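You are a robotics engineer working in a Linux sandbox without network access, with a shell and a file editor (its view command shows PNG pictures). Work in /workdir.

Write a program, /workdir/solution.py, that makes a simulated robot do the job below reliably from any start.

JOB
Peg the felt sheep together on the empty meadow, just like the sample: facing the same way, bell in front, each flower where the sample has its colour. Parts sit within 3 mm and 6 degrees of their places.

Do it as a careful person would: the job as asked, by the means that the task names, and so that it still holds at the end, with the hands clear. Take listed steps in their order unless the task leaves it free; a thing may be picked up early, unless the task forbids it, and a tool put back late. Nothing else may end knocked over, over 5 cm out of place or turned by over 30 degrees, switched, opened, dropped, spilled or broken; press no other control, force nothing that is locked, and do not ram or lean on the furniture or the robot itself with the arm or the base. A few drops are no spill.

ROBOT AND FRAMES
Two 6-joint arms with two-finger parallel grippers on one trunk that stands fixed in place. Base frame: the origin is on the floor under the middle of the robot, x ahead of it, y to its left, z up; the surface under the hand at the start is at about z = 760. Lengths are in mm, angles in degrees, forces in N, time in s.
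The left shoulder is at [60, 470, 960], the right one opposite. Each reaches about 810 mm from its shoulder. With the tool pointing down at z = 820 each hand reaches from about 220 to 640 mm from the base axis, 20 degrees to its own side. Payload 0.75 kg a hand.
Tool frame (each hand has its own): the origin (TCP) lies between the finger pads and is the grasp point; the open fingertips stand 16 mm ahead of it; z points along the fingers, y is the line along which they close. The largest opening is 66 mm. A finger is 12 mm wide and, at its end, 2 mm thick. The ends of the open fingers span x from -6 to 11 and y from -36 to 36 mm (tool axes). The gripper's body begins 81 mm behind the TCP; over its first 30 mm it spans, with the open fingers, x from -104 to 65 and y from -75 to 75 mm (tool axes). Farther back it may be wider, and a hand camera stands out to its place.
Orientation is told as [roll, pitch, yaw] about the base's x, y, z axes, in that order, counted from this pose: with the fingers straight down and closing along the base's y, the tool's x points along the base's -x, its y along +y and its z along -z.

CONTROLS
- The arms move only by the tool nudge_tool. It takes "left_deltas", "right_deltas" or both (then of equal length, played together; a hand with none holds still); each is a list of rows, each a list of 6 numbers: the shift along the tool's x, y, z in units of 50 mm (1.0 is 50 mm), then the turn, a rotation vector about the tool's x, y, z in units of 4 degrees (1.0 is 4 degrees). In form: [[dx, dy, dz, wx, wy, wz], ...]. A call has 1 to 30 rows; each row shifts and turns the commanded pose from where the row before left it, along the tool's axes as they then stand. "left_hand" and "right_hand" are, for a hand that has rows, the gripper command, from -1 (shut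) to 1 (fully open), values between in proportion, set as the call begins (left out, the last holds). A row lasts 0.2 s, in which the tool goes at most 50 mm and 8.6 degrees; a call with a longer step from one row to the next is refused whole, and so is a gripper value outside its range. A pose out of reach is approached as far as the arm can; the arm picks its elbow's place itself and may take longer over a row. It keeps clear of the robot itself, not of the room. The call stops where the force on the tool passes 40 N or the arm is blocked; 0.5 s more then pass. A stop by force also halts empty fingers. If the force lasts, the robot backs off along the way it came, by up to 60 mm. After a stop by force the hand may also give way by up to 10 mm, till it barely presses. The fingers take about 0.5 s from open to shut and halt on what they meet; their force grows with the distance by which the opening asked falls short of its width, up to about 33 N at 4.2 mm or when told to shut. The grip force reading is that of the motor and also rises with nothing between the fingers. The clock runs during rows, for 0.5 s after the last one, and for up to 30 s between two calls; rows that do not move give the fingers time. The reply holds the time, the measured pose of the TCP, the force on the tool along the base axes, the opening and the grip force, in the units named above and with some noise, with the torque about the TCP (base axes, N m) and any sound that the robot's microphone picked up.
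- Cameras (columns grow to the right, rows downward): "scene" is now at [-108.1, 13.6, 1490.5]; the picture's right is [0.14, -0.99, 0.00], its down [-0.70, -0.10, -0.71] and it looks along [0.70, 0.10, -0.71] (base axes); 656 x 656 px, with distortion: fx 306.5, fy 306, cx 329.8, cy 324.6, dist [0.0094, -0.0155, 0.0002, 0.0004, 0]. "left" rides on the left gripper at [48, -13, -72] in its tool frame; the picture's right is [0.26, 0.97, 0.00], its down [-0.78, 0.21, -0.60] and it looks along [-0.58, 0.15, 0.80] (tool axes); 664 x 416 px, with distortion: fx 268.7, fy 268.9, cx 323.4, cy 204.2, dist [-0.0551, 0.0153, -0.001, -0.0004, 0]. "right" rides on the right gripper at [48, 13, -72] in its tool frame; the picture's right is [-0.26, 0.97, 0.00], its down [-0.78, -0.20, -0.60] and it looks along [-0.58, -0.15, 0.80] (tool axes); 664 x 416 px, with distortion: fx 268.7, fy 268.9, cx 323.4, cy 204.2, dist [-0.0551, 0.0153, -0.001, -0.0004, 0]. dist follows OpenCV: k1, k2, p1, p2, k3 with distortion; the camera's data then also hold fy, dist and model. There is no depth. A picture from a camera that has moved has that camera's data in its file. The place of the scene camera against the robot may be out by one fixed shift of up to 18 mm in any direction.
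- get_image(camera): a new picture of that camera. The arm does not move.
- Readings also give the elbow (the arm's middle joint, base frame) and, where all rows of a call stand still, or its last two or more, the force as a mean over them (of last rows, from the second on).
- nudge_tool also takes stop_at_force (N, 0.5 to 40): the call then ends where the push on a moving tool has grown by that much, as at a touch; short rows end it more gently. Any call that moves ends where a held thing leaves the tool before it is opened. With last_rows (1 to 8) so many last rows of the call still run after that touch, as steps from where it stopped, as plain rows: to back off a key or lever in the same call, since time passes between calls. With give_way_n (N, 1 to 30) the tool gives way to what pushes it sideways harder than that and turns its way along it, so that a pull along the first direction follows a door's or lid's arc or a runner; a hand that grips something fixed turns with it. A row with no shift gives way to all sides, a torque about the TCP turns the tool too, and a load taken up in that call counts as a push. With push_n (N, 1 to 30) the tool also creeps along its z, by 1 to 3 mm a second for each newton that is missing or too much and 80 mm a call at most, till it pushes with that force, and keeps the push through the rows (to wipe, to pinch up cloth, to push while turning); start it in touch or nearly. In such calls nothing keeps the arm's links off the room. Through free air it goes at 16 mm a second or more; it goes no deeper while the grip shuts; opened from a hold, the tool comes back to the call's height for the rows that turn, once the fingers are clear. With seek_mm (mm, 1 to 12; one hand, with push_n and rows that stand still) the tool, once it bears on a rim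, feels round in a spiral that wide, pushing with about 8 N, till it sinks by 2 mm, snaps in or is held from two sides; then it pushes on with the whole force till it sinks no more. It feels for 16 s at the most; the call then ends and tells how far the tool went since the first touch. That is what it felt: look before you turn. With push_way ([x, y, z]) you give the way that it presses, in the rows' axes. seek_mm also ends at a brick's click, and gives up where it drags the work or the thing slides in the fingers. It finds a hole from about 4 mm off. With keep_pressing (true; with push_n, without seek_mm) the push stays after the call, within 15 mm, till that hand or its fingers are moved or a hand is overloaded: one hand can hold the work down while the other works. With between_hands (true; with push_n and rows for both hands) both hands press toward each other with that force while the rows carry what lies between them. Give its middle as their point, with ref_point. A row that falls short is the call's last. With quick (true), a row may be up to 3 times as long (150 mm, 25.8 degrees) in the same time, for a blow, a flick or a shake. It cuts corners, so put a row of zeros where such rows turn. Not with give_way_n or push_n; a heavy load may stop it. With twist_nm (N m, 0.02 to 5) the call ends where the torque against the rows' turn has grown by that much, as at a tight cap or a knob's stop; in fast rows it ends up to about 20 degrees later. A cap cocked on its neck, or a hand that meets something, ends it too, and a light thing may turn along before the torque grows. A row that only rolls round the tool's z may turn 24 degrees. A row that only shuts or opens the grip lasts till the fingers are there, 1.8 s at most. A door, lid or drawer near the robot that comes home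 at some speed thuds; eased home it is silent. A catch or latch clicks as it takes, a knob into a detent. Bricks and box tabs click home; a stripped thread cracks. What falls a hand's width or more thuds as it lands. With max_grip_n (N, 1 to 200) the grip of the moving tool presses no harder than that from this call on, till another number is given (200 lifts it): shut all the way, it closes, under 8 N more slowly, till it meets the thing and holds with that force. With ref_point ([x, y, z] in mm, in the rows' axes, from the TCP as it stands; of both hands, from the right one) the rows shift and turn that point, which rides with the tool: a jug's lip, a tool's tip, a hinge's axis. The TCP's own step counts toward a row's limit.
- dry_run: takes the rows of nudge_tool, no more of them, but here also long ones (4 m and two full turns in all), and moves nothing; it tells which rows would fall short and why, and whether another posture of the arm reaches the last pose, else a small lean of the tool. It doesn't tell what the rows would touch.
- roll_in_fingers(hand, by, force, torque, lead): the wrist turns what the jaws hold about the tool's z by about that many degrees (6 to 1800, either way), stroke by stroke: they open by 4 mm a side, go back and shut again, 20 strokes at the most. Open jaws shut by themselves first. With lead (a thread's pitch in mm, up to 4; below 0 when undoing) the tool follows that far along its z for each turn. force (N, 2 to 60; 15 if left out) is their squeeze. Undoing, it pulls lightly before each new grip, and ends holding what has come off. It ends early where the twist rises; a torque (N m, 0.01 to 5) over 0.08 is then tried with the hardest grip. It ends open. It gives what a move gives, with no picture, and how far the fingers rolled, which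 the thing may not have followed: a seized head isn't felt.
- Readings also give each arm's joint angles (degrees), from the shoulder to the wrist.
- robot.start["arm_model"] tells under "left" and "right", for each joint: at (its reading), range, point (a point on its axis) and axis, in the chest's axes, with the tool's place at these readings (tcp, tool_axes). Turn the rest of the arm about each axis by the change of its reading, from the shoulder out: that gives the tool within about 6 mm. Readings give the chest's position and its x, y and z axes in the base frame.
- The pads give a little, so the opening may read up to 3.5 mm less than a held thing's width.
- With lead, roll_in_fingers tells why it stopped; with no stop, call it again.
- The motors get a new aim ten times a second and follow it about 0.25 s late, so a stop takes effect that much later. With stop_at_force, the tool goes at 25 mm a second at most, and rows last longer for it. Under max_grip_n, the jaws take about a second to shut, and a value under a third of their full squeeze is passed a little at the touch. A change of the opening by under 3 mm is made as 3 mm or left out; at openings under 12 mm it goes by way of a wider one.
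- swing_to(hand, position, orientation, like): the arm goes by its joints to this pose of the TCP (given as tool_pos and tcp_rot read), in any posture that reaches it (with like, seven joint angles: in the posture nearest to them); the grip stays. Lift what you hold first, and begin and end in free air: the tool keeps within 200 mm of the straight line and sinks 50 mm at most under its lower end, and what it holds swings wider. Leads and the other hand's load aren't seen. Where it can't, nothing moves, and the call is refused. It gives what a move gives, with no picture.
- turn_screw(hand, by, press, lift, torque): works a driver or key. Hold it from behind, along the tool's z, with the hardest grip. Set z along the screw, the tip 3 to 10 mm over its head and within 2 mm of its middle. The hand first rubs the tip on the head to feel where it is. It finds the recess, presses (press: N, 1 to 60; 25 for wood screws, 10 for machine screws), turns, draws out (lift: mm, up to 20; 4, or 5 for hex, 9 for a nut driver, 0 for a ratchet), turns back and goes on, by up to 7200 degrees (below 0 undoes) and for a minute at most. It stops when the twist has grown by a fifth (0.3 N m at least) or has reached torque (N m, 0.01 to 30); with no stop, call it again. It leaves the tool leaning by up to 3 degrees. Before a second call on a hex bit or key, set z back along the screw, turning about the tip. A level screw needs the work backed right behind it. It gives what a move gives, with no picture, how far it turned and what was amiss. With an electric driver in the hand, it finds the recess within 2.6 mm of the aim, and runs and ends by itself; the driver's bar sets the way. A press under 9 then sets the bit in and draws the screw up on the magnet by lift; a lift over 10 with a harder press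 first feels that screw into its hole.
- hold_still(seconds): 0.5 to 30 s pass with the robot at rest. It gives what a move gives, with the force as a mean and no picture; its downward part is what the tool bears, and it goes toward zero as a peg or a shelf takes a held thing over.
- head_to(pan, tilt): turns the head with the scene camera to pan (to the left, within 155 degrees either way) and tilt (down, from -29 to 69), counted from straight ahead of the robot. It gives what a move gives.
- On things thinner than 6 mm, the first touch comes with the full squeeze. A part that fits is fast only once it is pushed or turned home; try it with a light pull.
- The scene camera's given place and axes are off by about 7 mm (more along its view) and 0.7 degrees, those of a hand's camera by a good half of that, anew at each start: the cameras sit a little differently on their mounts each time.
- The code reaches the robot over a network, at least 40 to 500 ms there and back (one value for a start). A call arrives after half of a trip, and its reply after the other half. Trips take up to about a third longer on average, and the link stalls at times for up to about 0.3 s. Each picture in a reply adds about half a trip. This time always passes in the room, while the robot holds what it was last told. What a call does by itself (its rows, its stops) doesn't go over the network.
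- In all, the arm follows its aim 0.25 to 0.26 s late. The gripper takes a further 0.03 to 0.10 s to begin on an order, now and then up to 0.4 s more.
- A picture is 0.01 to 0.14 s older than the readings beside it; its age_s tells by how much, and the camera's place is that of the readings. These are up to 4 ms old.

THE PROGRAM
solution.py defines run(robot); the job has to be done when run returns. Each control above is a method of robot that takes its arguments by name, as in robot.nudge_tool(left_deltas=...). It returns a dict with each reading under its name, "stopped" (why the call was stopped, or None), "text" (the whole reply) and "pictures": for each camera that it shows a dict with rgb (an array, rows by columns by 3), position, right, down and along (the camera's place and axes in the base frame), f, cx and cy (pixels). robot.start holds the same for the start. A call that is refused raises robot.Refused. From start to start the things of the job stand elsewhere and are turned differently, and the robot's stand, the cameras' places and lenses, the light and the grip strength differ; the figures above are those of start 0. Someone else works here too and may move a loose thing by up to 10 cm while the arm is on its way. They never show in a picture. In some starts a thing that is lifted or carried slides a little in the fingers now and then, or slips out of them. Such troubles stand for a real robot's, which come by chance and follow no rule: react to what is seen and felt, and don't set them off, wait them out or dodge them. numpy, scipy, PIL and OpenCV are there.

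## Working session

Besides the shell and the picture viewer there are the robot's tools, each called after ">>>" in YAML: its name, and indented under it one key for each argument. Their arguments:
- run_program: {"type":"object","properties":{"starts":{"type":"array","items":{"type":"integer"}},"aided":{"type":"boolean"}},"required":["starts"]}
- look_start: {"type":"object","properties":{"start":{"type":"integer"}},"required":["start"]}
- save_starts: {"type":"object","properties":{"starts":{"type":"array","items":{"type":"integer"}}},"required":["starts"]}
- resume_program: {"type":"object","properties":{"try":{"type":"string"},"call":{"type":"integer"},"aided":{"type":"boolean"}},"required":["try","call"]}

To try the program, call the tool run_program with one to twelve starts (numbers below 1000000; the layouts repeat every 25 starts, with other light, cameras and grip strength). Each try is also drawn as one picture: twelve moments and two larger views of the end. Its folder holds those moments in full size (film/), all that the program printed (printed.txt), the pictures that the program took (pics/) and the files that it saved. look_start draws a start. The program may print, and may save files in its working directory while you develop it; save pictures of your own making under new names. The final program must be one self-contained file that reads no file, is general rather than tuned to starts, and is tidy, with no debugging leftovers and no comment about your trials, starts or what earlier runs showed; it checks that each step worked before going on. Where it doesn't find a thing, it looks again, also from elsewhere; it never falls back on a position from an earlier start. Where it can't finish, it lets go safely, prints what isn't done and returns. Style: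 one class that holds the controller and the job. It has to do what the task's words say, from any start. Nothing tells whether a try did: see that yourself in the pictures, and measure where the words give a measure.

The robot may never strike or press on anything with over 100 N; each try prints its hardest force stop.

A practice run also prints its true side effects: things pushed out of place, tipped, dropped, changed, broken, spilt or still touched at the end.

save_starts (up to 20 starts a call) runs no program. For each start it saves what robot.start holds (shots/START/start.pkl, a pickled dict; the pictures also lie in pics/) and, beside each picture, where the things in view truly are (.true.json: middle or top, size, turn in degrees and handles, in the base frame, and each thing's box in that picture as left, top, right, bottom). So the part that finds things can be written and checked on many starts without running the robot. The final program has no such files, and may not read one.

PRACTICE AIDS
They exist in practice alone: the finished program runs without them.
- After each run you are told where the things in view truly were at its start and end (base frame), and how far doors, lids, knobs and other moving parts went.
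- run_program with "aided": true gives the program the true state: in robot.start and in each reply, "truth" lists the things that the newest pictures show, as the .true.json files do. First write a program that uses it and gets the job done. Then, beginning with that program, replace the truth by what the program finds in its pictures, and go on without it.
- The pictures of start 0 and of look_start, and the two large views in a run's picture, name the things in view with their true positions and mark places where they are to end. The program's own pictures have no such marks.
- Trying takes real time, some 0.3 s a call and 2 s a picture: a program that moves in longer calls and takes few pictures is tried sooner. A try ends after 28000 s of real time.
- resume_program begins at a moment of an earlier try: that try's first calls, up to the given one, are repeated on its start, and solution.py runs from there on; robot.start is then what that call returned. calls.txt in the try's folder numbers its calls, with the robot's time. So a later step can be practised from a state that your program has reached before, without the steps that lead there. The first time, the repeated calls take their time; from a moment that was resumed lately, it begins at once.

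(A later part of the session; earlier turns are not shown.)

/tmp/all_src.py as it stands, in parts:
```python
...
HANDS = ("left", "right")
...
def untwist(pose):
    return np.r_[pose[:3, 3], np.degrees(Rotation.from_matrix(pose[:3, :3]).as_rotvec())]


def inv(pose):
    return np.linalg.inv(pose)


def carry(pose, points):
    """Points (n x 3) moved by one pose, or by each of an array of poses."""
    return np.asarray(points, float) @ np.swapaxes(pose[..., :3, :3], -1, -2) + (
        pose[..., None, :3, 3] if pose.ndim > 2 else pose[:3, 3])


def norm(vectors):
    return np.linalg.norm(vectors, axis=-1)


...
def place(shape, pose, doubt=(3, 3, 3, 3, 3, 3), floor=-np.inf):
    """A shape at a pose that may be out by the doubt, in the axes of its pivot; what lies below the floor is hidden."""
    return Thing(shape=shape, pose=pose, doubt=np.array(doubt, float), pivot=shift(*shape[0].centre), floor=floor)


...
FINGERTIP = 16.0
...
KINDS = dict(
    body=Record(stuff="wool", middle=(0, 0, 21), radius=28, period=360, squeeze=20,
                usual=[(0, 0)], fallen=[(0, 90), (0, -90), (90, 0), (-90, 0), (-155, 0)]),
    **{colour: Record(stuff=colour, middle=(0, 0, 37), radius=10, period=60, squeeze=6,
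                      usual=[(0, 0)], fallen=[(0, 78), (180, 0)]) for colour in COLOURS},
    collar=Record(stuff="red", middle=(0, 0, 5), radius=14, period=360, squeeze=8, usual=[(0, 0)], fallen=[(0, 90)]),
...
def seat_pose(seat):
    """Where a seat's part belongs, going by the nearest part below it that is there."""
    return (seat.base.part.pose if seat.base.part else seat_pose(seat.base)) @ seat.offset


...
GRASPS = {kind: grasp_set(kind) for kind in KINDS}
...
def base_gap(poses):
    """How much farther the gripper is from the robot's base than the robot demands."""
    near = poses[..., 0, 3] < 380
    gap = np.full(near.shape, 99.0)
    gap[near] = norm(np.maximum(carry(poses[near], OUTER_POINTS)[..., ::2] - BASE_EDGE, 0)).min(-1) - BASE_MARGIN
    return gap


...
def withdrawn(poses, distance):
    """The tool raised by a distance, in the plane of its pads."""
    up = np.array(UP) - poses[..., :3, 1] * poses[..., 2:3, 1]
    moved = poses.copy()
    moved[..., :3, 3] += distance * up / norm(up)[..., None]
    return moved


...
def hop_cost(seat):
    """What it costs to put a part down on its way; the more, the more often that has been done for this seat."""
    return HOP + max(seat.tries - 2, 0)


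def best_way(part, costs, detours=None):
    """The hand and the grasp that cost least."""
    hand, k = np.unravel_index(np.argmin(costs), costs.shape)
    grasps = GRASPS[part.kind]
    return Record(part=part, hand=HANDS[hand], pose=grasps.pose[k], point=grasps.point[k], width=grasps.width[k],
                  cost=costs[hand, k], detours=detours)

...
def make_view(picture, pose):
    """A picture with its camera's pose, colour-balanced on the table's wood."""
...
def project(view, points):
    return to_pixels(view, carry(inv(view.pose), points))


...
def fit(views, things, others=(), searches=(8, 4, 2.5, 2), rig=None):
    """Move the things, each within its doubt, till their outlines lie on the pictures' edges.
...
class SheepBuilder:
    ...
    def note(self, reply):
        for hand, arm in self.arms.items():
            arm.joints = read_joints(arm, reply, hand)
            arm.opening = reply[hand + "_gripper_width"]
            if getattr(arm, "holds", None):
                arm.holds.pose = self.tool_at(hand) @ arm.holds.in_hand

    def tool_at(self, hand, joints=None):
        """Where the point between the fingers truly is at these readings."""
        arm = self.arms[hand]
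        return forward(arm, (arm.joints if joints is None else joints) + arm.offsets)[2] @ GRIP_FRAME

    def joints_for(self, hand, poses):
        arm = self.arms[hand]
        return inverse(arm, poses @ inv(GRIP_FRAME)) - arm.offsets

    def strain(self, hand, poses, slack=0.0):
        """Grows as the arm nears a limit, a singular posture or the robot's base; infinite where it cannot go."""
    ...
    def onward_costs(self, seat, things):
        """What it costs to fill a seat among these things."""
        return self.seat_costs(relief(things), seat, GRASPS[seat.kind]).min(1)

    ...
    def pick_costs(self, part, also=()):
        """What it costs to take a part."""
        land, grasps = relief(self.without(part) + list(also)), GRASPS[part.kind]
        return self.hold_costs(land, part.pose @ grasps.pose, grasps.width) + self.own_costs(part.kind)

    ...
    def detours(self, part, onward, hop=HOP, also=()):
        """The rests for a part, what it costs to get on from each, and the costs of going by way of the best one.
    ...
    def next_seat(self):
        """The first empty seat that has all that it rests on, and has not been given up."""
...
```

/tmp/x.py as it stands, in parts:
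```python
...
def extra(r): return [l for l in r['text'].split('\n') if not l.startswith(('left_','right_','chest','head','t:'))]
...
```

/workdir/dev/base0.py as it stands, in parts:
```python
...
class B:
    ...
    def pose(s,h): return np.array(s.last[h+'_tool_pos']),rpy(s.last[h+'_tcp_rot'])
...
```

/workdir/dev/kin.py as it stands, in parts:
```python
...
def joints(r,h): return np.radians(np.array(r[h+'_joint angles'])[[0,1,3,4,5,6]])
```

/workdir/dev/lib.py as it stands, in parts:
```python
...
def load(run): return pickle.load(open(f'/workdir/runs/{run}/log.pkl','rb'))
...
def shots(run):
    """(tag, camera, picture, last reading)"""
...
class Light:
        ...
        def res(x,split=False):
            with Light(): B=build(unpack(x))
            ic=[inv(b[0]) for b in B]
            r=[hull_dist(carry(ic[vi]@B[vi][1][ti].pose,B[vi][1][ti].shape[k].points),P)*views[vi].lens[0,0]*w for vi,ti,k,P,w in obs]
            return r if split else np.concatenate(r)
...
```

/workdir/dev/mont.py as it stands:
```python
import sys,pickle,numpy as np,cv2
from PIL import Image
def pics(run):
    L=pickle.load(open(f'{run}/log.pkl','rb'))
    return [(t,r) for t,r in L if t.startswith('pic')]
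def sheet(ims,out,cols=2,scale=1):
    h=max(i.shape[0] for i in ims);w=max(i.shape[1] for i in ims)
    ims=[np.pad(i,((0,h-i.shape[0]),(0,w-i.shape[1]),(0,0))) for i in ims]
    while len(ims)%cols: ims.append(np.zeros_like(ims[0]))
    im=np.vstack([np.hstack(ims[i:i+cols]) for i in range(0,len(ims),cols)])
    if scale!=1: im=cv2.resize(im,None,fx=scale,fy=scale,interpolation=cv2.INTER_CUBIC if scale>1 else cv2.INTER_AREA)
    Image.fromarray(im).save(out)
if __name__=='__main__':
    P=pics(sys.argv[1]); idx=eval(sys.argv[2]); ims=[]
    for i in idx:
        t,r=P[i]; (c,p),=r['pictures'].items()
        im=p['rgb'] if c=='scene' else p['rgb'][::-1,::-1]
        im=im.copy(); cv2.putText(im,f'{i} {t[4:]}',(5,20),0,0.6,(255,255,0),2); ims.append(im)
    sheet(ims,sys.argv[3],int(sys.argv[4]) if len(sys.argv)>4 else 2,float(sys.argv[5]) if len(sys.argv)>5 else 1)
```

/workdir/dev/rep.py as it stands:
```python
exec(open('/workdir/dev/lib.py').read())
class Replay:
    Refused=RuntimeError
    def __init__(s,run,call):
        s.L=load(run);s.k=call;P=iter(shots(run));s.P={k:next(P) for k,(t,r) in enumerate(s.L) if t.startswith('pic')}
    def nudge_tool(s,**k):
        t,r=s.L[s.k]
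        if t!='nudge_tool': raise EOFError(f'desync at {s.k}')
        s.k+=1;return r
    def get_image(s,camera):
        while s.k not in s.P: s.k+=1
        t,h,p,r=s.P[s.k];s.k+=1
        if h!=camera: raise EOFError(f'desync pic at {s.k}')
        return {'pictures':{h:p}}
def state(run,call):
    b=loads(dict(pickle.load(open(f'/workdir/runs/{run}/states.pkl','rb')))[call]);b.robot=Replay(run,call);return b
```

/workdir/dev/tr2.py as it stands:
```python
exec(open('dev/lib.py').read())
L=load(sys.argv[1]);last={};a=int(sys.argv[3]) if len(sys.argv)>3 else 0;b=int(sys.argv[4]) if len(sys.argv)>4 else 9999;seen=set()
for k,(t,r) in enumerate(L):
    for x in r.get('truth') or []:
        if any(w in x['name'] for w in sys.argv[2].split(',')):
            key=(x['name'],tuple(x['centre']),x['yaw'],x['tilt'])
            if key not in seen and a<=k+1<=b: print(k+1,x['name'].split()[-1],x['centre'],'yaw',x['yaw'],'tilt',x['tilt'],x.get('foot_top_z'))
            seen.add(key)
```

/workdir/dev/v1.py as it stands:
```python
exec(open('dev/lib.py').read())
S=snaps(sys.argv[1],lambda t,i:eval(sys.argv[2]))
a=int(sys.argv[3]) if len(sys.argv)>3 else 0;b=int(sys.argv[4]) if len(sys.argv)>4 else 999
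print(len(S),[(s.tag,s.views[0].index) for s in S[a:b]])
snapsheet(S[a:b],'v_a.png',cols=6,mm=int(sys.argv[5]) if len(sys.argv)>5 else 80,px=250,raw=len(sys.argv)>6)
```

```bash
cd /workdir && cat dev/lib.py; sed -n '/c5[01][0-9]\] *pick ear/,+1p' runs/019_start2/notes.txt | head
```

```text
import sys,pickle,glob,json,time
import numpy as np,cv2
from PIL import Image
np.set_printoptions(precision=2,suppress=True,linewidth=180)
_src=''.join(open(_f).read() for _f in sorted(glob.glob('/workdir/src/*.py')))
open('/tmp/all_src.py','w').write(_src); exec(compile(_src,'/tmp/all_src.py','exec'))
sys.path.insert(0,'/workdir/dev')
from mont import sheet
def load(run): return pickle.load(open(f'/workdir/runs/{run}/log.pkl','rb'))
class Lazy(dict):
    def __init__(s,p,f): super().__init__(p);s.f=f
    def __missing__(s,k): return np.array(Image.open(s.f))[...,:3]
def shots(run):
    """(tag, camera, picture, last reading)"""
    out=[];last=None;L=load(run)
    F=sorted(glob.glob(f'/workdir/runs/{run}/pics/*.png'),key=lambda f:int(f.split('/')[-1].split('_')[0]));F=F[3:] if F[2].split('/')[-1][:3]==F[0].split('/')[-1][:3] else F
    for t,r in L:
        if t.startswith('pic'):
            (h,p),=r['pictures'].items(); out.append((t[4:],h,Lazy(p,F[len(out)]),last))
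        elif 'left_tool_pos' in r: last=r
    return out
def draw(view,things,others=(),zoom=4,size=None,centre=None,label='',search=2.5,flip=True):
    lines=[outline(view,t,list(things)+list(others)+list(getattr(view,'fingers',()))) for t in things]
    allp=np.concatenate([l.pixels for l in lines]+[np.zeros((0,2))])
    if not len(allp): allp=np.array([view.size/2])
    c=(allp.min(0)+allp.max(0))/2 if centre is None else np.array(centre)
    if size is None: size=np.ptp(allp,axis=0)+30
    size=np.broadcast_to(size,2)
    o=c-size/2
    M=np.array([[zoom,0,-o[0]*zoom],[0,zoom,-o[1]*zoom]])
    im=cv2.warpAffine(np.clip(view.rgb,0,255),M,tuple(int(x) for x in size*zoom),flags=cv2.INTER_CUBIC)
    im=(255*(np.clip(im,0,255)/255)**0.75).astype(np.uint8)
    for l in lines:
        if not len(l.pixels): continue
        off,w=find_edges(view,l,search)
        for p,n,d,k in zip(l.pixels,l.normals,off,w):
            a=((p-o)*zoom*8).astype(int);b=((p+n*d-o)*zoom*8).astype(int)
            if k>0.2: cv2.line(im,tuple(a),tuple(b),(255,255,0),1,cv2.LINE_AA,3)
            cv2.circle(im,tuple(a),8,(0,255,255) if k>0.2 else (255,0,0),-1,cv2.LINE_AA,3)
    if flip: im=im[::-1,::-1].copy()
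    cv2.putText(im,label,(3,14),0,0.45,(255,255,255),3);cv2.putText(im,label,(3,14),0,0.45,(0,0,160),1)
    return im
def flat_pts(view,px):
    return cv2.undistortPointsIter(np.asarray(px,float).reshape(-1,1,2),view.lens,view.dist,None,None,(3,20,1e-6)).reshape(-1,2)
def hull_dist(local,pts):
    p=local[:,:2]/local[:,2:]
    r=p[cv2.convexHull((p*1000).astype(np.float32),returnPoints=False)[:,0]]
    s=np.roll(r,-1,0)-r; n=s[:,::-1]*[1,-1]/norm(s)[:,None]
    return (pts@n.T-np.sum(r*n,1)).max(1)
class Light:
    """stand-in for piece() that skips the hull planes"""
    def __enter__(s):
        g=globals(); s.old=g['piece']; g['piece']=lambda points,*a,**k:Record(points=np.array(points,float),centre=0)
    def __exit__(s,*a): globals()['piece']=s.old
def shape_fit(build,par,sig,views,searches=(6,3,2),verbose=True):
    """build(dict)->list over views of (camera pose,[things],[others]); par: dict name->value(s); sig: dict name->sigma"""
    names=list(sig); sizes=[np.size(par[k]) for k in names]
    x0=np.concatenate([np.ravel(par[k]) for k in names]).astype(float); s0=np.concatenate([np.broadcast_to(np.ravel(sig[k]),n) for k,n in zip(names,sizes)]).astype(float)
    def unpack(x):
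        d=dict(par);i=0
        for k,n in zip(names,sizes): d[k]=x[i:i+n].reshape(np.shape(par[k])) if np.ndim(par[k]) else x[i]; i+=n
        return d
    x=x0.copy()
    for search in searches:
        obs=[]
        for vi,(v,(cam,things,others)) in enumerate(zip(views,build(unpack(x)))):
            v.pose=cam
            for ti,t in enumerate(things):
                l=outline(v,t,list(things)+list(others))
                if not len(l.points): continue
                off,w=find_edges(v,l,search); P=flat_pts(v,l.pixels+l.normals*off[:,None])
                for k in set(l.owner):
                    m=(l.owner==k)&(w>0.2)
                    if m.any(): obs.append((vi,ti,k,P[m],np.sqrt(w[m]*t.shape[k].trust)))
        def res(x,split=False):
            with Light(): B=build(unpack(x))
            ic=[inv(b[0]) for b in B]
            r=[hull_dist(carry(ic[vi]@B[vi][1][ti].pose,B[vi][1][ti].shape[k].points),P)*views[vi].lens[0,0]*w for vi,ti,k,P,w in obs]
            return r if split else np.concatenate(r)
        for it in range(4):
            r=res(x); J=np.stack([(res(x+np.eye(len(x))[i]*0.02)-r)/0.02 for i in range(len(x))],1)
            w=1/(1+(r/max(0.7,search/3/(it+1)))**2)
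            N=J.T@(J*w[:,None])+np.diag(s0**-2)
            x=x-np.linalg.solve(N,J.T@(w*r)+(x-x0)/s0**2)
        r=res(x)
        if verbose: print('search',search,'n',len(r),'mad',np.median(np.abs(r)).round(3),'out',(np.abs(r)>1.3).mean().round(3))
    d=unpack(x); B=build(d)
    for v,b in zip(views,B): v.pose=b[0]
    d['_sd']=unpack(np.sqrt(np.diag(np.linalg.inv(N)))); d['_res']=[(o[:3],q) for o,q in zip(obs,res(x,True))]
    return d,B
def show(d,keys):
    for k in keys: print(' ',k,np.round(d[k],2),'+-',np.round(d['_sd'][k],2))
NOMINAL={'left':twist([48.5,-13,-72.2,-31.2,-24,72.4]),'right':twist([48.5,12.8,-72.8,-25.7,-33.4,100.8])}
def start_of(n): return pickle.load(open(f'/workdir/shots/{n}/start.pkl','rb'))
def truth_of(n): return json.load(open(f'/workdir/shots/{n}/pics/000_scene.true.json'))['things']
exec(open('/workdir/dev/logger.py').read())
def builder5():
    b=SheepBuilder(Record(start=start_of(5))); cal5(b); return b
def views_of(run,b=None,tags=None):
    b=b or builder5(); out=[]
    for t,h,p,r in shots(run):
        if h=='scene' or (tags and t not in tags): continue
        b.note(r); b.robot.get_image=lambda camera:{'pictures':{h:p}}
        v=b.look(h); v.tag=t; out.append(v)
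    return out
def tile(v,point,mm=70,px=270,label=''):
    c=project(v,np.array([point],float))[0]; s=mm*268/norm(np.array(point)-v.pose[:3,3]); z=px/s
    up=project(v,np.array([point])+[0,0,5.])[0]-c; ang=np.degrees(np.arctan2(up[0],-up[1]))
    M=cv2.getRotationMatrix2D(tuple(c),ang,z); M[:,2]+=px/2-c
    im=cv2.warpAffine(np.clip(v.rgb,0,255),M,(px,px),flags=cv2.INTER_CUBIC)
    im=(255*(np.clip(im,0,255)/255)**0.7).astype(np.uint8); cv2.putText(im,label,(3,14),0,0.45,(255,255,255),3);cv2.putText(im,label,(3,14),0,0.45,(0,0,160),1)
    return im,M
def over(v,things,point=None,mm=70,px=270,label='',others=(),search=2.5):
    if point is None: point=carry(things[0].pose,np.mean([p.centre for p in things[0].shape[:2]],0))
    im,M=tile(v,point,mm,px,label)
    for t in things:
        l=outline(v,t,list(things)+list(others)+list(getattr(v,'fingers',())))
        if not len(l.pixels): continue
        off,w=find_edges(v,l,search)
        for p,n,d,k in zip(l.pixels,l.normals,off,w):
            a=((M@np.r_[p,1])*8).astype(int);b=((M@np.r_[p+n*d,1])*8).astype(int)
            if k>0.2: cv2.line(im,tuple(a),tuple(b),(255,255,0),1,cv2.LINE_AA,3)
            cv2.circle(im,tuple(a),8,(0,255,255) if k>0.2 else (255,0,0),-1,cv2.LINE_AA,3)
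    return im
def snaps(run,want=lambda tag,index:True):
    S=shots(run);out=[]
    def th(d): t=place(d['shape'],d['pose'],floor=d['floor']);t.kind=d['kind'];return t
    for e in pickle.load(open(f'/workdir/runs/{run}/extra.pkl','rb')):
        tag,vs,things,others,point=e;V=[]
        if not want(tag,vs[0]['index']): continue
        for d in vs:
            v=make_view(S[d['index']][2],d['pose']);v.fingers=[th(f) for f in d['fingers']];v.index=d['index'];V.append(v)
        out.append(Record(tag=tag,views=V,things=[th(t) for t in things],others=[th(t) for t in others],point=point))
    return out
def snapsheet(S,out='v_a.png',cols=6,mm=70,px=270,raw=False):
    sheet([tile(v,s.point,mm,px,f'{v.index} {s.tag}')[0] if raw else over(v,s.things,s.point,mm,px,f'{v.index} {s.tag}',s.others) for s in S for v in s.views],out,cols)
def replay(run):
    """builder, scene views, hand views of a logged run"""
    L=load(run);st=dict(start_of(5));first=[r for t,r in L if 'left_tool_pos' in r][0]
    b=SheepBuilder(Record(start=st));S=[];V=[]
    for k,(t,h,p,r) in enumerate(shots(run)):
        if h=='scene': S.append(make_view(p,given_camera(p)));continue
        b.note(r);b.robot.get_image=lambda camera:{'pictures':{h:p}};v=b.look(h);v.index=k;V.append(v)
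    return b,S,V
[t1117 c514]  pick ear right lean 39/47 w 18.7 cost 4.2  [360. -85. 759.]
  spot r 0.57 m 0.75 n 119 [ 3.3  3.3  4.7  0.3 -3.6  0.1]
```

```bash
cd /workdir && export OMP_NUM_THREADS=1; cat > dev/sl2.py <<'EOF'
exec(open('dev/lib.py').read())
for run in sys.argv[1:]:
    E=pickle.load(open(f'runs/{run}/extra.pkl','rb'));S=shots(run);out=[]
    for a,b in zip(E,E[1:]):
        if a[0].startswith('hold') and b[0].startswith('meas'):
            rel=inv(a[1][0]['pose'])@a[2][0]['pose'];res=[]
            for e in (a,b):
                d=e[1][0];v=make_view(S[d['index']][2],d['pose']);v.fingers=[place(f['shape'],f['pose']) for f in d['fingers'][:1]]
                t=place(a[2][0]['shape'],d['pose']@rel,(2,2,2,5,5,5));fit([v],[t],[],(8,5,3,2))
                kind=a[0][5:];px=project(v,carry(t.pose,[KINDS[kind].middle]))[0];res.append((px,norm(carry(t.pose,KINDS[kind].middle)-v.pose[:3,3])))
            out.append(f"{kind} {norm(res[1][0]-res[0][0])*res[0][1]/268:.1f}")
    print(run,' '.join(out),flush=True)
EOF
python3 dev/sl2.py 023_start12 023_start11 023_start14 023_start18 023_start20 023_start22 023_start4 023_start6 023_start9 019_start2 019_start4 019_start5 019_start6
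```

```text
023_start12 yellow 0.1 pink 0.3 blue 0.4 leg 0.3 leg 0.2 orange 0.2 leg 0.2 leg 0.2 body 0.2 tuft 0.4 collar 0.1 head 0.3
023_start11 leg 0.3 leg 0.5 orange 0.6 blue 0.1 leg 0.2 leg 0.8 pink 0.3 yellow 0.2 body 0.1 tuft 0.3 collar 0.0 head 0.4
023_start14 orange 0.0 blue 0.2 pink 0.2 yellow 0.1 leg 0.2 leg 0.4 leg 0.4 leg 1.2 body 0.1 tuft 0.3 collar 0.2 head 0.1 head 0.1 ear 0.3 ear 0.2 tuft 1.5
023_start18 orange 0.1 blue 0.2 yellow 0.4 pink 0.3 leg 0.1 leg 0.9 leg 0.2 leg 0.2 body 0.6 tuft 0.3 collar 0.1 head 0.1 ear 0.1
023_start20 orange 0.1 blue 0.4 leg 0.1 leg 0.9 pink 0.1 yellow 0.1 leg 0.1 leg 0.5 body 0.5 tuft 0.9 collar 1.3 head 0.2 ear 0.5
023_start22 leg 0.3 orange 0.2 blue 0.2 pink 0.2 pink 0.5 leg 0.2 yellow 0.6 leg 0.1 leg 3.0 body 0.3 tuft 0.2 collar 0.1 head 0.3 ear 0.1 ear 2.9 ear 0.1 ear 0.1 ear 0.1 tuft 1.1
023_start4 yellow 0.8 pink 0.0 pink 0.3 pink 0.1 leg 0.3 leg 1.7 blue 0.1 leg 0.0 leg 0.2 orange 0.2 body 0.5 tuft 0.5 collar 0.1 head 0.2 ear 0.4 ear 0.0 ear 0.0 tuft 0.3
023_start6 yellow 0.6 leg 0.3 leg 0.8 pink 0.0 blue 0.0 leg 1.6 leg 0.7 orange 0.1 body 0.4 tuft 0.0 collar 0.2 head 0.5 ear 0.0 ear 0.0 ear 0.3 ear 0.0 ear 0.0 ear 0.0
023_start9 yellow 0.3 leg 1.6 leg 0.6 pink 0.1 pink 1.0
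019_start2 yellow 0.4 pink 0.1 leg 0.1 leg 0.3 blue 0.2 orange 0.4 leg 0.1 leg 0.6 body 0.6 tuft 0.4 collar 0.3 head 0.1 ear 1.7 ear 0.1
019_start4 yellow 0.2 pink 0.3
019_start5 orange 0.1 blue 0.3 pink 0.3 yellow 0.1 leg 3.1 leg 0.8 leg 0.7 leg 1.1 leg 2.2 leg 0.7 leg 1.8 leg 0.5 leg 0.6
019_start6 yellow 0.6 leg 0.1 leg 0.3 pink 0.0 blue 0.3 leg 0.4 leg 1.1 orange 0.0 body 0.2 tuft 0.0 collar 0.2 head 0.2 ear 0.0
```

```bash
cd /workdir && export OMP_NUM_THREADS=1; cat > /tmp/a.py <<'EOF'
exec(open('dev/rep.py').read())
b=state('023_start6',777);seat=b.next_seat();G=GRASPS['ear']
a=b.arms['left'];print(a.upper,a.fore,a.tool,a.range)
print(untwist(seat_pose(seat)).round(), len(G.cost))
on=b.onward_costs(seat,b.things)
def desc(k):
    P=G.pose[k];return f"w{G.width[k]:.1f} dir{P[:3,2].round(2)} x{P[:3,0].round(1)} bite {(FINGERTIP-carry(inv(P),G.point[k])[2]):.1f} c{G.cost[k]:.1f}"
for h in (0,1):
    for k in np.argsort(on[h]+G.cost)[:8]:
        if np.isfinite(on[h,k]): print(HANDS[h],desc(k),round(on[h,k],1))
part=[p for p in b.loose if p.kind=='ear'][0]
pc=b.pick_costs(part);w=best_way(part,pc+on);print('direct',w.cost)
D=b.detours(part,on,hop_cost(seat));print('hop',hop_cost(seat))
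for k in np.argsort(D.values)[:6]: print(untwist(D.rests[k].pose).round(),bool(D.rests[k].seat),D.values[k].round(1))
w=best_way(part,pc+D.costs,D);print(w.cost,w.hand)
print([(k,) for k,_ in b.failures])
EOF
python3 /tmp/a.py; sed -n '/c133\] SEAT/,/c233\] SEAT/p' runs/023_start22/notes.txt | cut -c1-190 | grep -v "looking again"
```

```text
305.87070797969517 299.9903165103835 199.7463892039103 [[-175.  175.]
 [-104.   70.]
 [   2.  178.]
 [-175.  175.]
 [-105.  126.]
 [-175.  175.]]
[608. -11. 887.  -2.   0.  41.] 3264
left w15.6 dir[-0.   -0.77 -0.64] x[ 0.   0.6 -0.8] bite 6.0 c0.0 1.8
left w15.6 dir[-0.   -0.77 -0.64] x[ 0.   0.6 -0.8] bite 3.5 c0.3 1.5
left w15.6 dir[-0.   -0.77 -0.64] x[ 0.  -0.6  0.8] bite 3.5 c0.3 1.6
left w15.6 dir[-0.   -0.71 -0.71] x[ 0.   0.7 -0.7] bite 3.5 c0.3 1.7
left w15.6 dir[-0.   -0.77 -0.64] x[ 0.  -0.6  0.8] bite 6.0 c0.0 2.0
left w15.6 dir[-0.   -0.71 -0.71] x[ 0.   0.7 -0.7] bite 6.0 c0.0 2.0
left w15.6 dir[-0.   -0.77 -0.64] x[ 0.   0.6 -0.8] bite 3.0 c0.6 1.5
left w16.5 dir[ 0.2  -0.74 -0.64] x[-0.2  0.6 -0.8] bite 6.0 c0.6 1.5
right w29.0 dir[ 0.75 -0.13 -0.64] x[-0.6  0.1 -0.8] bite 3.0 c1.3 2.8
right w29.0 dir[ 0.75 -0.13 -0.64] x[ 0.6 -0.1  0.8] bite 3.0 c1.3 2.8
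right w29.0 dir[ 0.81 -0.14 -0.57] x[-0.6  0.1 -0.8] bite 3.0 c1.3 2.9
right w29.0 dir[ 0.81 -0.14 -0.57] x[ 0.6 -0.1  0.8] bite 3.0 c1.3 3.0
right w29.0 dir[ 0.75 -0.13 -0.64] x[ 0.6 -0.1  0.8] bite 3.0 c1.0 3.4
right w29.0 dir[ 0.75 -0.13 -0.64] x[-0.6  0.1 -0.8] bite 3.0 c1.0 3.4
right w29.0 dir[ 0.7  -0.12 -0.71] x[-0.7  0.1 -0.7] bite 3.0 c1.3 3.2
right w29.0 dir[ 0.7  -0.12 -0.71] x[-0.7  0.1 -0.7] bite 3.0 c1.0 3.5
direct inf
hop 3.5
[489.  72. 765.   0.   0.  15.] True 8.3
[489.  72. 765.  -0.   0. -15.] True 8.3
[489.  72. 765.  -0.   0.  -0.] True 8.3
[434.  74. 765.  -0.  -0.  90.] True 8.3
[434.  74. 765.   0.   0.  15.] True 8.3
[434.  74. 765.  -0.   0.  -0.] True 8.3
10.347383010049843 left
[('ear',)]
[t330 c133] SEAT pink 3 try 1
[t330 c133]  pick pink right lean 30/31 w 22.0 cost 1.1  [373.  23. 760.]
  spot r 0.47 m 0.87 n 56 [2.4 1.8 1.6 0.2 0.1 0.1]
  spot r 0.62 m 0.99 n 77 [-0.5 -1.3  4.4  0.1  0.1  0.2]
   edge [-0.8 -1.1 -1. ] dz -2.0 F [1.2, -0.3, -0.4]
   edge [ 0.3 -1.2  0.8] dz 0.0 F [-0.4, -0.7, -0.1]
   edge [-0.5  0.1 -1. ] dz 0.0 F [1.8, 2.3, -0.7]
[t355 c143]   grip 16.7 3.2 F [1.4, 1.3, 0.4] q [  60.   38.   87.  -16.   25. -157.]
  hold [ 0.1  0.4  1.   0.1  2.8 -0.8] 14.5
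  onward 0.7 False
[t388 c154]   meas w 0.91 m 0.98 n 86 seat [-0.7  0.5  3.8 -0.5  0.8 -0.5] hand [-1.1  0.2  1.5 -0.8 -5.2 -0.5] rel [-2.6 -4.9  3.1 -3.1  3.4 60.7]
[t392 c157]   meas w 0.93 m 0.95 n 93 seat [ 0.1 -0.1  0.3  0.  -0.1  0. ] hand [ 0.   0.3  0.1 -1.4 -0.4 -1.7] rel [ 1.3 -1.7  3.2 -2.2 -0.6 60.7]
   edge [-0.2  0.4 -0.3] dz 0.0 F [-0.8, -1.8, 0.0]
   RUB pink (2.5, 4.0) calls 4 [-1.7  0.2 -1.3] F [-0.6, 0.0, 2.8] sag [-0.3 -1.5 -0.8 -0.2  0.1  0. ]
[t405 c165]   meas w 0.91 m 0.93 n 90 seat [ 0.2  0.2 -0.2 -0.  -0.1  0.1] hand [ 0.2 -0.   0.1  0.2 10.7 -0.8] rel [  2.2   5.   -0.6   3.3 -10.   61.6]
[t416 c171]   meas w 0.93 m 0.93 n 95 seat [-0.3 -0.4 -0.1 -0.2  0.1  0.1] hand [ 0.1 -0.1 -0.2 -0.4  0.9 -1. ] rel [ 1.5  0.1  3.3 -0.1 -1.2 60.6]
   edge [ 0.6 -0.2 -2.5] dz 0.0 F [2.0, 1.5, -0.1]
   RUB pink (2.5, 4.0) calls 4 [ 0.  -0.2 -1.3] F [0.6, -0.3, 3.1] sag [-0.1 -1.3 -0.8 -0.1  0.2  0.1]
[t430 c179]   meas w 0.91 m 0.91 n 88 seat [ 0.3  0.3  0.2 -0.1 -0.2 -0.1] hand [ 0.1  0.1 -0.6  0.7  2.2 -1.5] rel [ 1.   0.6 -0.9  0.8 -2.7 62.2]
[t438 c183]   meas w 0.91 m 0.92 n 97 seat [-0.2 -0.1 -0.4  0.3  0.2 -0. ] hand [-0.2 -0.1  0.1  1.6 -3.3  0.1] rel [-1.  -0.9  5.9  0.1  0.9 62.8]
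[t441 c186]   meas w 0.93 m 0.88 n 96 seat [ 0.3  0.5  0.1  0.2 -0.   0.1] hand [ 0.1  0.1 -0.2  0.4  0.5 -0.3] rel [-0.4  0.6  3.3  0.3 -0.4 60.5]
   edge [-0.3 -0.2 -2.5] dz 0.0 F [3.6, 4.4, 0.0]
   RUB pink (2.0, 6.0) calls 4 [-0.3  0.2 -1.1] F [3.4, 3.7, 2.8] sag [-0.2 -1.6 -0.9 -0.1  0.2  0.2]
[t454 c194]   meas w 0.93 m 0.91 n 95 seat [-1.2 -1.6 -0.1 -0.3 -0.   0.6] hand [ 0.4 -0.  -0.4  1.3  1.3 -1.4] rel [-0.3  2.8 -0.4  1.2 -1.4 61.7]
[t463 c198]   meas w 0.92 m 0.89 n 92 seat [ 0.1 -0.1  0.2  0.1  0.  -0. ] hand [ 0.1  0.1  0.  -0.4  2.4 -1.3] rel [ 1.2  4.3  6.   1.8 -4.3 62.5]
[t467 c201]   meas w 0.93 m 0.87 n 93 seat [-0.1 -0.3  0.1 -0.1 -0.1  0.1] hand [-0.1  0.  -0.1 -0.5  0.1 -0.7] rel [ 1.1  1.   6.5 -0.2 -0.7 60. ]
   edge [-0.3  0.  -2.5] dz 0.0 F [4.2, 4.3, -0.5]
   RUB pink (3.5, 4.5) calls 1 [ 2.8  1.5 -1. ] F [1.3, 2.4, 2.8] sag [-0.2 -1.3 -1.5 -0.   0.6  0. ]
[t474 c206]   meas w 0.85 m 0.87 n 90 seat [-2.1  2.1 -1.3 -1.  -0.6 -1.9] hand [-0.5 -0.4  0.8  0.3 -5.4 -0.7] rel [ 2.2  0.  -0.5 -2.2  5.1 62.6]
TROUBLE the right arm cannot reach
[t474 c206] LETGO {'left': (66.0, False), 'right': (14.6, True)}
TROUBLE the right arm cannot reach
   edge [2.1 1.9 2.9] dz -4.0 F [0.4, 0.8, -0.7]
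[t563 c233] STOCK ###............ [('body', 0.48), ('leg', 0.46), ('tuft', 0.48), ('tuft', 0.45)] missing []
[t563 c233] SEAT pink 3 try 2
```

```bash
cd /workdir && export OMP_NUM_THREADS=1; cat > /tmp/a.py <<'EOF'
exec(open('dev/rep.py').read())
L=load('023_start5');b=state('023_start5',33)
for k in (96,100,101,102):
    if 'left_tool_pos' in L[k][1]:
        b.note(L[k][1]);T=b.tool_at('right');print(k,b.arms['right'].joints.round(1),T[:3,3].round(),base_gap(T),b.joints_for('right',withdrawn(T,14)).round(1),b.strain('right',withdrawn(T,14),4))
EOF
python3 /tmp/a.py; sed -n '/c698\] SEAT/,/c922\] SEAT/p' runs/023_start14/notes.txt | cut -c1-190 | grep  "RUB\|rel\|pick\|grip\|hold" | sed 's/meas //; s/  */ /g' | head -42
```

```text
96 [  57.7   67.6   23.2   -5.4   90.  -141.9] [399.  11. 817.] 99.0 [  57.8   68.8   18.1   -5.4   93.9 -141.9] 2.0
101 [  57.7   68.5   23.2   -6.    88.2 -141.7] [403.  14. 808.] 99.0 [  57.8   69.3   18.9   -6.    91.7 -141.8] inf
102 [  57.7   68.3   22.2   -5.8   88.8 -141.7] [403.  16. 815.] 99.0 [  57.8   69.7   16.7   -5.8   92.9 -141.8] inf
[t2000 c698] pick head left lean 0/0 w 36.0 cost 0.0 [277. -19. 774.]
[t2029 c709] grip 35.1 12.8 F [0.6, -2.1, 1.0] q [64. 48. 65. 5. 68. 62.]
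 hold [ 0.3 0.1 0.1 -0.3 -0.2 -0.2] 35.1
[t2053 c718] w 0.87 m 0.76 n 374 seat [-1.1 2.1 0.9 -1.1 -1.1 0.7] hand [-0.1 0. 0.1 0.1 -0.5 -0.2] rel [ 2.2 -1.1 7.5 -1.2 0.7 -0.6]
[t2058 c722] w 0.88 m 0.74 n 371 seat [-0.7 -0.1 -0.3 -0.5 -0.6 0.6] hand [-0. 0. 0.1 0.1 0. -0. ] rel [ 1.5 0.3 4.9 -0.4 0.4 -0.6]
 RUB head (2.5, 4.0) calls 4 [ 0.3 1.6 -0.6] F [0.6, -1.2, 1.1] sag [-0.2 -2. 0.5 0.1 -0.6 -0.1]
[t2071 c730] w 0.84 m 0.76 n 368 seat [-0.7 1.6 0.7 -1.5 -1. 0.2] hand [ 0.1 -0. -0.2 -0.1 -0.4 -0.1] rel [ 0.5 1.2 -1.3 -1.9 2.8 -0.9]
[t2077 c734] w 0.88 m 0.77 n 371 seat [ 1.2 -2. -0.1 1.6 1. -0.6] hand [-0. 0. 0.2 0. 0.2 -0.1] rel [-2.9 1.5 6. 1.2 -1.7 1. ]
 RUB head (2.5, 4.0) calls 4 [ 0.7 -0.4 -1.6] F [0.4, 0.5, 1.8] sag [-0.1 -1.7 0.5 0.1 -0.6 -0.2]
[t2090 c742] w 0.89 m 0.77 n 367 seat [-0.8 -0.7 -0. -0.4 -0.8 0.2] hand [ 0. 0. -0.1 0. -0.4 -0.1] rel [-0. 1.7 -1.5 -0.3 -1.8 1. ]
[t2098 c746] w 0.82 m 0.79 n 405 seat [ 0. 1.7 -0.7 -0.3 -1. -1.5] hand [ 0.1 0. -0.1 -0.1 0.2 -0.1] rel [ 2.2 3. 4.8 -1.2 -1.4 2.6]
[t2101 c749] w 0.83 m 0.81 n 406 seat [-0.4 -0.1 0.5 0.3 -0.9 0.2] hand [ 0.1 -0. -0.2 -0.1 -0. 0.1] rel [-0.9 0.8 4.5 -0.9 -0.4 -0.2]
 RUB head (2.0, 6.0) calls 4 [-0.2 -0.2 -0.9] F [2.4, -1.3, 3.6] sag [-0.1 -1.8 0.3 0.1 -0.6 -0.2]
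[t2114 c757] w 0.82 m 0.80 n 407 seat [-0.7 -0. 0.5 -0.5 -0.5 0.4] hand [ 0.1 -0. -0.3 -0.2 -1.4 -0.1] rel [ 0.6 0.5 -1.2 -2.1 -0.8 -0.4]
[t2120 c761] w 0.86 m 0.80 n 403 seat [ 0.4 0. -0.8 0.3 -0.4 -0.3] hand [-0.1 0. 0.4 0. -0.2 0.1] rel [ 1.9 1.9 6.1 -2.4 -1.5 -0.2]
[t2126 c765] w 0.85 m 0.80 n 405 seat [-0.6 -0. 0.1 -0.1 -0.7 0.2] hand [ 0. 0. -0.1 0. 0.1 -0.1] rel [ 1.4 0.6 3.1 -0.9 0.1 -0.2]
 RUB head (3.5, 4.5) calls 4 [ 0.4 1.1 -1.3] F [2.3, -1.2, 5.0] sag [-0.1 -1.9 0.9 0. -0.6 -0.1]
[t2139 c773] w 0.80 m 0.79 n 411 seat [ 0.5 0.3 1. -1.4 0.5 1.6] hand [ 0.2 -0.1 -0.5 0.1 -3.9 -0. ] rel [ 0.4 -0.9 -1.6 -0.9 -1.8 -1.8]
[t2149 c777] w 0.86 m 0.74 n 369 seat [-0.1 -2.6 -0.7 2.8 1.2 0.5] hand [-0.2 0. 0.7 0.2 0.1 0.1] rel [-4.5 -1.7 4.1 -0.3 -4.5 -2.1]
[t2153 c780] w 0.88 m 0.75 n 367 seat [-0.5 0.2 0.6 0.4 0.1 0.3] hand [-0. -0. -0.1 0.1 -0.2 0.1] rel [-2.1 0.8 2. -0.2 -0.4 -0.5]
 RUB head (2.5, 7.0) calls 4 [-1.1 0.8 -2.1] F [0.5, -0.6, 4.0] sag [-0.1 -1.8 0.6 0. -0.5 -0.1]
[t2166 c788] w 0.87 m 0.73 n 365 seat [-1. -0.8 1.4 0.1 -1.5 -0.1] hand [ 0.1 0. -0.2 -0.4 -2.1 -0.3] rel [-1. 0.4 -3.1 -2.3 -2.4 0.2]
[t2181 c794] w 0.82 m 0.77 n 411 seat [ 2.3 3.8 -2.6 -3.1 0.9 -1.4] hand [ 0. 0.1 0.1 -0.4 -0. -0. ] rel [ 5.9 2.5 5.8 -0.4 0.5 1.6]
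[t2185 c797] w 0.84 m 0.78 n 408 seat [-0.3 0. -0.7 -0.5 -0.1 0.2] hand [-0. 0. 0.2 0.1 -0. 0. ] rel [-0.4 2.2 5.1 -0.2 0.5 -0.1]
 RUB head (4.0, 5.5) calls 4 [-0.4 0.6 -1.2] F [0.5, 0.1, 3.8] sag [-0. -1.7 0.6 0. -0.6 -0. ]
[t2198 c805] w 0.82 m 0.81 n 379 seat [-0.8 0.7 0.2 -1.8 -0.5 -0.3] hand [ 0.1 0. -0.5 0. -3.6 -0.1] rel [ 1.5 0.5 -0.9 -1.9 -1. 0.6]
[t2207 c809] w 0.85 m 0.79 n 370 seat [-0.6 -2.6 0.3 2.7 0.3 1.2] hand [-0. -0.1 0. 0.4 -0. 0.1] rel [-0.8 1.1 5.9 -2. -3.9 -0.4]
[t2211 c812] w 0.84 m 0.77 n 368 seat [-0.9 0.9 0.2 0.7 -0.3 -0.3] hand [ 0.1 0.1 0.1 -0.1 0.3 -0.1] rel [ 0.4 3.5 1.8 -0.5 -0.2 0.4]
 RUB head (1.5, 5.0) calls 4 [-0.2 0.4 -1. ] F [-0.3, 1.0, 4.7] sag [ 0.1 -1.9 0.9 -0. -0.7 0.1]
[t2224 c820] w 0.80 m 0.80 n 346 seat [-1.1 -0.2 0.6 -1.5 -1. 1.4] hand [ 0.1 0.1 -0.5 -0.4 -0.9 -0.3] rel [ 0.1 1. -1.3 -2.3 0.9 -0.4]
[t2231 c824] w 0.81 m 0.78 n 320 seat [ 2.8 -3.4 0.8 3.9 1.8 -1.5] hand [-0.4 -0.1 1. 0.4 -0.8 0.4] rel [-4.6 -2.6 4.2 -1.3 -3.7 1.2]
[t2235 c827] w 0.84 m 0.77 n 316 seat [-0.7 -0.3 1.5 1.5 -0.2 0.5] hand [-0. 0.1 0. -0. -0.1 -0. ] rel [-0.1 1. 0.8 -0.4 -1.4 -0.5]
 RUB head (3.0, 6.0) calls 1 [ 1.3 1. -3.5] F [0.3, -0.4, 4.2] sag [ 0.1 -2.2 1.1 -0.1 -0.7 0.1]
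[t2242 c832] w 0.84 m 0.79 n 314 seat [ 0.5 -0.1 1.2 0.1 -0. 0.5] hand [ 0.1 0. -0.3 -0.3 -0.2 -0.1] rel [-0.7 0.6 -4.5 -0.3 -1.4 -1. ]
 hold [-0.1 -0. 0.4 0.2 -0.2 0.1] 34.8
[t2339 c865] pick head left lean 0/0 w 36.0 cost 0.0 [358. 210. 760.]
[t2364 c873] grip 35.1 12.1 F [1.0, -0.1, 0.4] q [ 39. 27. 110. 5. 45. -128.]
 hold [-1.1 -0. 0.5 0.6 0.3 -0.4] 35.1
[t2398 c883] w 0.88 m 0.71 n 275 seat [ 2.1 -0.3 0.5 -0.4 -1.2 -0.5] hand [-0.1 0. 0.1 -0.4 -0.1 -0.2] rel [-1.8 0.1 6.8 -1.8 0.6 0.6]
[t2401 c886] w 0.89 m 0.71 n 273 seat [-0.2 0.4 -0.4 0. -0.5 -0.1] hand [-0.1 0. 0.1 0. 0.1 0.1] rel [-2.9 1.1 4.2 -0.7 0. 0.1]
 RUB head (2.5, 4.0) calls 1 [-0.1 0.2 -4.7] F [-1.5, 1.5, -0.6] sag [-0.1 -1.8 0.5 0. -0.4 -0.2]
[t2407 c891] w 0.90 m 0.73 n 272 seat [-0.1 0.4 -1.1 -0.2 -0.7 -0.4] hand [ 0.1 -0. -0.1 -0.2 -0.1 -0.1] rel [ 0.5 -0.2 -3.4 -2.2 0.2 0.6]
```

```bash
cd /workdir && export OMP_NUM_THREADS=1; python3 dev/tr2.py 023_start14 body,head 700 835 | sed 's/\.0//g; s/ \[[0-9]*, [0-9]*\]$//' | awk '{printf "%s | ", $0} NR%4==0 {print ""}' | head -22; python3 dev/v1.py 023_start14 "t=='meas head'" 0 9 70
```

```text
709 head [273, -22, 791] yaw -1 tilt 0 | 710 head [273, -22, 804] yaw -1 tilt 0 | 711 head [273, -23, 818] yaw -1 tilt 0 | 713 head [414, 114, 923] yaw -89 tilt 3 | 
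714 head [412, 113, 906] yaw -90 tilt 3 | 715 head [413, 113, 907] yaw -90 tilt 3 | 719 head [415, 116, 907] yaw -89 tilt 1 | 720 head [413, 114, 904] yaw -89 tilt 2 | 
723 head [413, 115, 900] yaw -89 tilt 2 | 724 body [417, 78, 846] yaw -90 tilt 1 | 724 head [414, 114, 899] yaw -89 tilt 2 | 725 body [416, 78, 846] yaw -90 tilt 1 | 
725 head [414, 115, 899] yaw -89 tilt 2 | 726 body [416, 77, 846] yaw -90 tilt 1 | 726 head [414, 113, 899] yaw -89 tilt 2 | 727 body [416, 80, 847] yaw -90 tilt 2 | 
727 head [414, 116, 899] yaw -89 tilt 2 | 728 body [416, 80, 847] yaw -90 tilt 3 | 728 head [413, 117, 899] yaw -89 tilt 3 | 731 head [414, 116, 909] yaw -89 tilt 2 | 
732 head [414, 118, 906] yaw -88 tilt 2 | 735 head [412, 116, 903] yaw -88 tilt 2 | 736 body [417, 77, 846] yaw -90 tilt 1 | 736 head [414, 115, 898] yaw -88 tilt 2 | 
737 head [413, 115, 898] yaw -88 tilt 1 | 738 body [415, 78, 846] yaw -90 tilt 1 | 738 head [413, 116, 898] yaw -88 tilt 1 | 740 head [413, 115, 898] yaw -88 tilt 2 | 
743 body [416, 77, 846] yaw -90 tilt 0 | 743 head [414, 114, 904] yaw -88 tilt 2 | 744 head [414, 115, 904] yaw -88 tilt 2 | 747 head [411, 117, 904] yaw -90 tilt 2 | 
750 head [411, 116, 899] yaw -90 tilt 2 | 751 body [418, 76, 846] yaw -90 tilt 0 | 751 head [413, 115, 899] yaw -90 tilt 2 | 752 body [417, 75, 846] yaw -90 tilt 0 | 
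752 head [412, 114, 899] yaw -90 tilt 2 | 753 head [411, 116, 898] yaw -90 tilt 2 | 756 body [417, 76, 846] yaw -90 tilt 1 | 758 body [417, 77, 846] yaw -90 tilt 0 | 
758 head [412, 115, 905] yaw -90 tilt 2 | 762 head [413, 114, 905] yaw -90 tilt 4 | 763 head [409, 115, 902] yaw -90 tilt 4 | 766 head [409, 116, 902] yaw -90 tilt 4 | 
767 body [418, 76, 846] yaw -90 tilt 1 | 767 head [410, 116, 898] yaw -90 tilt 4 | 768 body [416, 76, 846] yaw -90 tilt 1 | 768 head [409, 116, 898] yaw -90 tilt 3 | 
770 body [417, 77, 846] yaw -90 tilt 2 | 770 head [409, 117, 898] yaw -90 tilt 4 | 771 body [417, 77, 846] yaw -89 tilt 2 | 771 head [409, 117, 898] yaw -90 tilt 5 | 
772 body [418, 77, 846] yaw -89 tilt 2 | 774 body [417, 77, 846] yaw -89 tilt 0 | 774 head [408, 118, 903] yaw -90 tilt 4 | 778 head [410, 115, 903] yaw -88 tilt 4 | 
779 head [411, 115, 903] yaw -88 tilt 4 | 781 head [410, 113, 903] yaw -88 tilt 3 | 782 body [418, 76, 846] yaw -89 tilt 1 | 782 head [411, 113, 898] yaw -88 tilt 3 | 
783 body [418, 75, 846] yaw -90 tilt 0 | 783 head [411, 112, 898] yaw -88 tilt 3 | 785 body [417, 76, 846] yaw -89 tilt 1 | 785 head [409, 114, 898] yaw -87 tilt 2 | 
789 body [420, 75, 846] yaw -89 tilt 1 | 789 head [412, 112, 898] yaw -88 tilt 3 | 790 body [418, 76, 846] yaw -89 tilt 0 | 790 head [412, 112, 905] yaw -87 tilt 3 | 
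795 head [412, 118, 904] yaw -89 tilt 4 | 798 head [410, 118, 900] yaw -89 tilt 3 | 799 head [412, 117, 898] yaw -89 tilt 3 | 800 body [417, 76, 846] yaw -89 tilt 2 | 
800 head [411, 118, 897] yaw -89 tilt 4 | 801 body [418, 76, 846] yaw -90 tilt 2 | 801 head [412, 117, 897] yaw -89 tilt 5 | 802 body [416, 76, 847] yaw -89 tilt 2 | 
802 head [410, 118, 897] yaw -88 tilt 5 | 806 body [417, 76, 846] yaw -89 tilt 0 | 806 head [410, 117, 903] yaw -88 tilt 5 | 807 head [410, 118, 904] yaw -88 tilt 5 | 
810 head [411, 116, 901] yaw -88 tilt 4 | 811 head [412, 115, 901] yaw -88 tilt 4 | 813 head [409, 115, 902] yaw -88 tilt 3 | 814 body [418, 76, 846] yaw -89 tilt 2 | 
814 head [410, 115, 898] yaw -88 tilt 3 | 815 body [416, 77, 847] yaw -89 tilt 2 | 815 head [408, 116, 898] yaw -88 tilt 3 | 816 body [416, 77, 847] yaw -89 tilt 3 | 
31 [('meas head', 234), ('meas head', 236), ('meas head', 238), ('meas head', 240), ('meas head', 242), ('meas head', 244), ('meas head', 246), ('meas head', 248), ('meas head', 250)]
```

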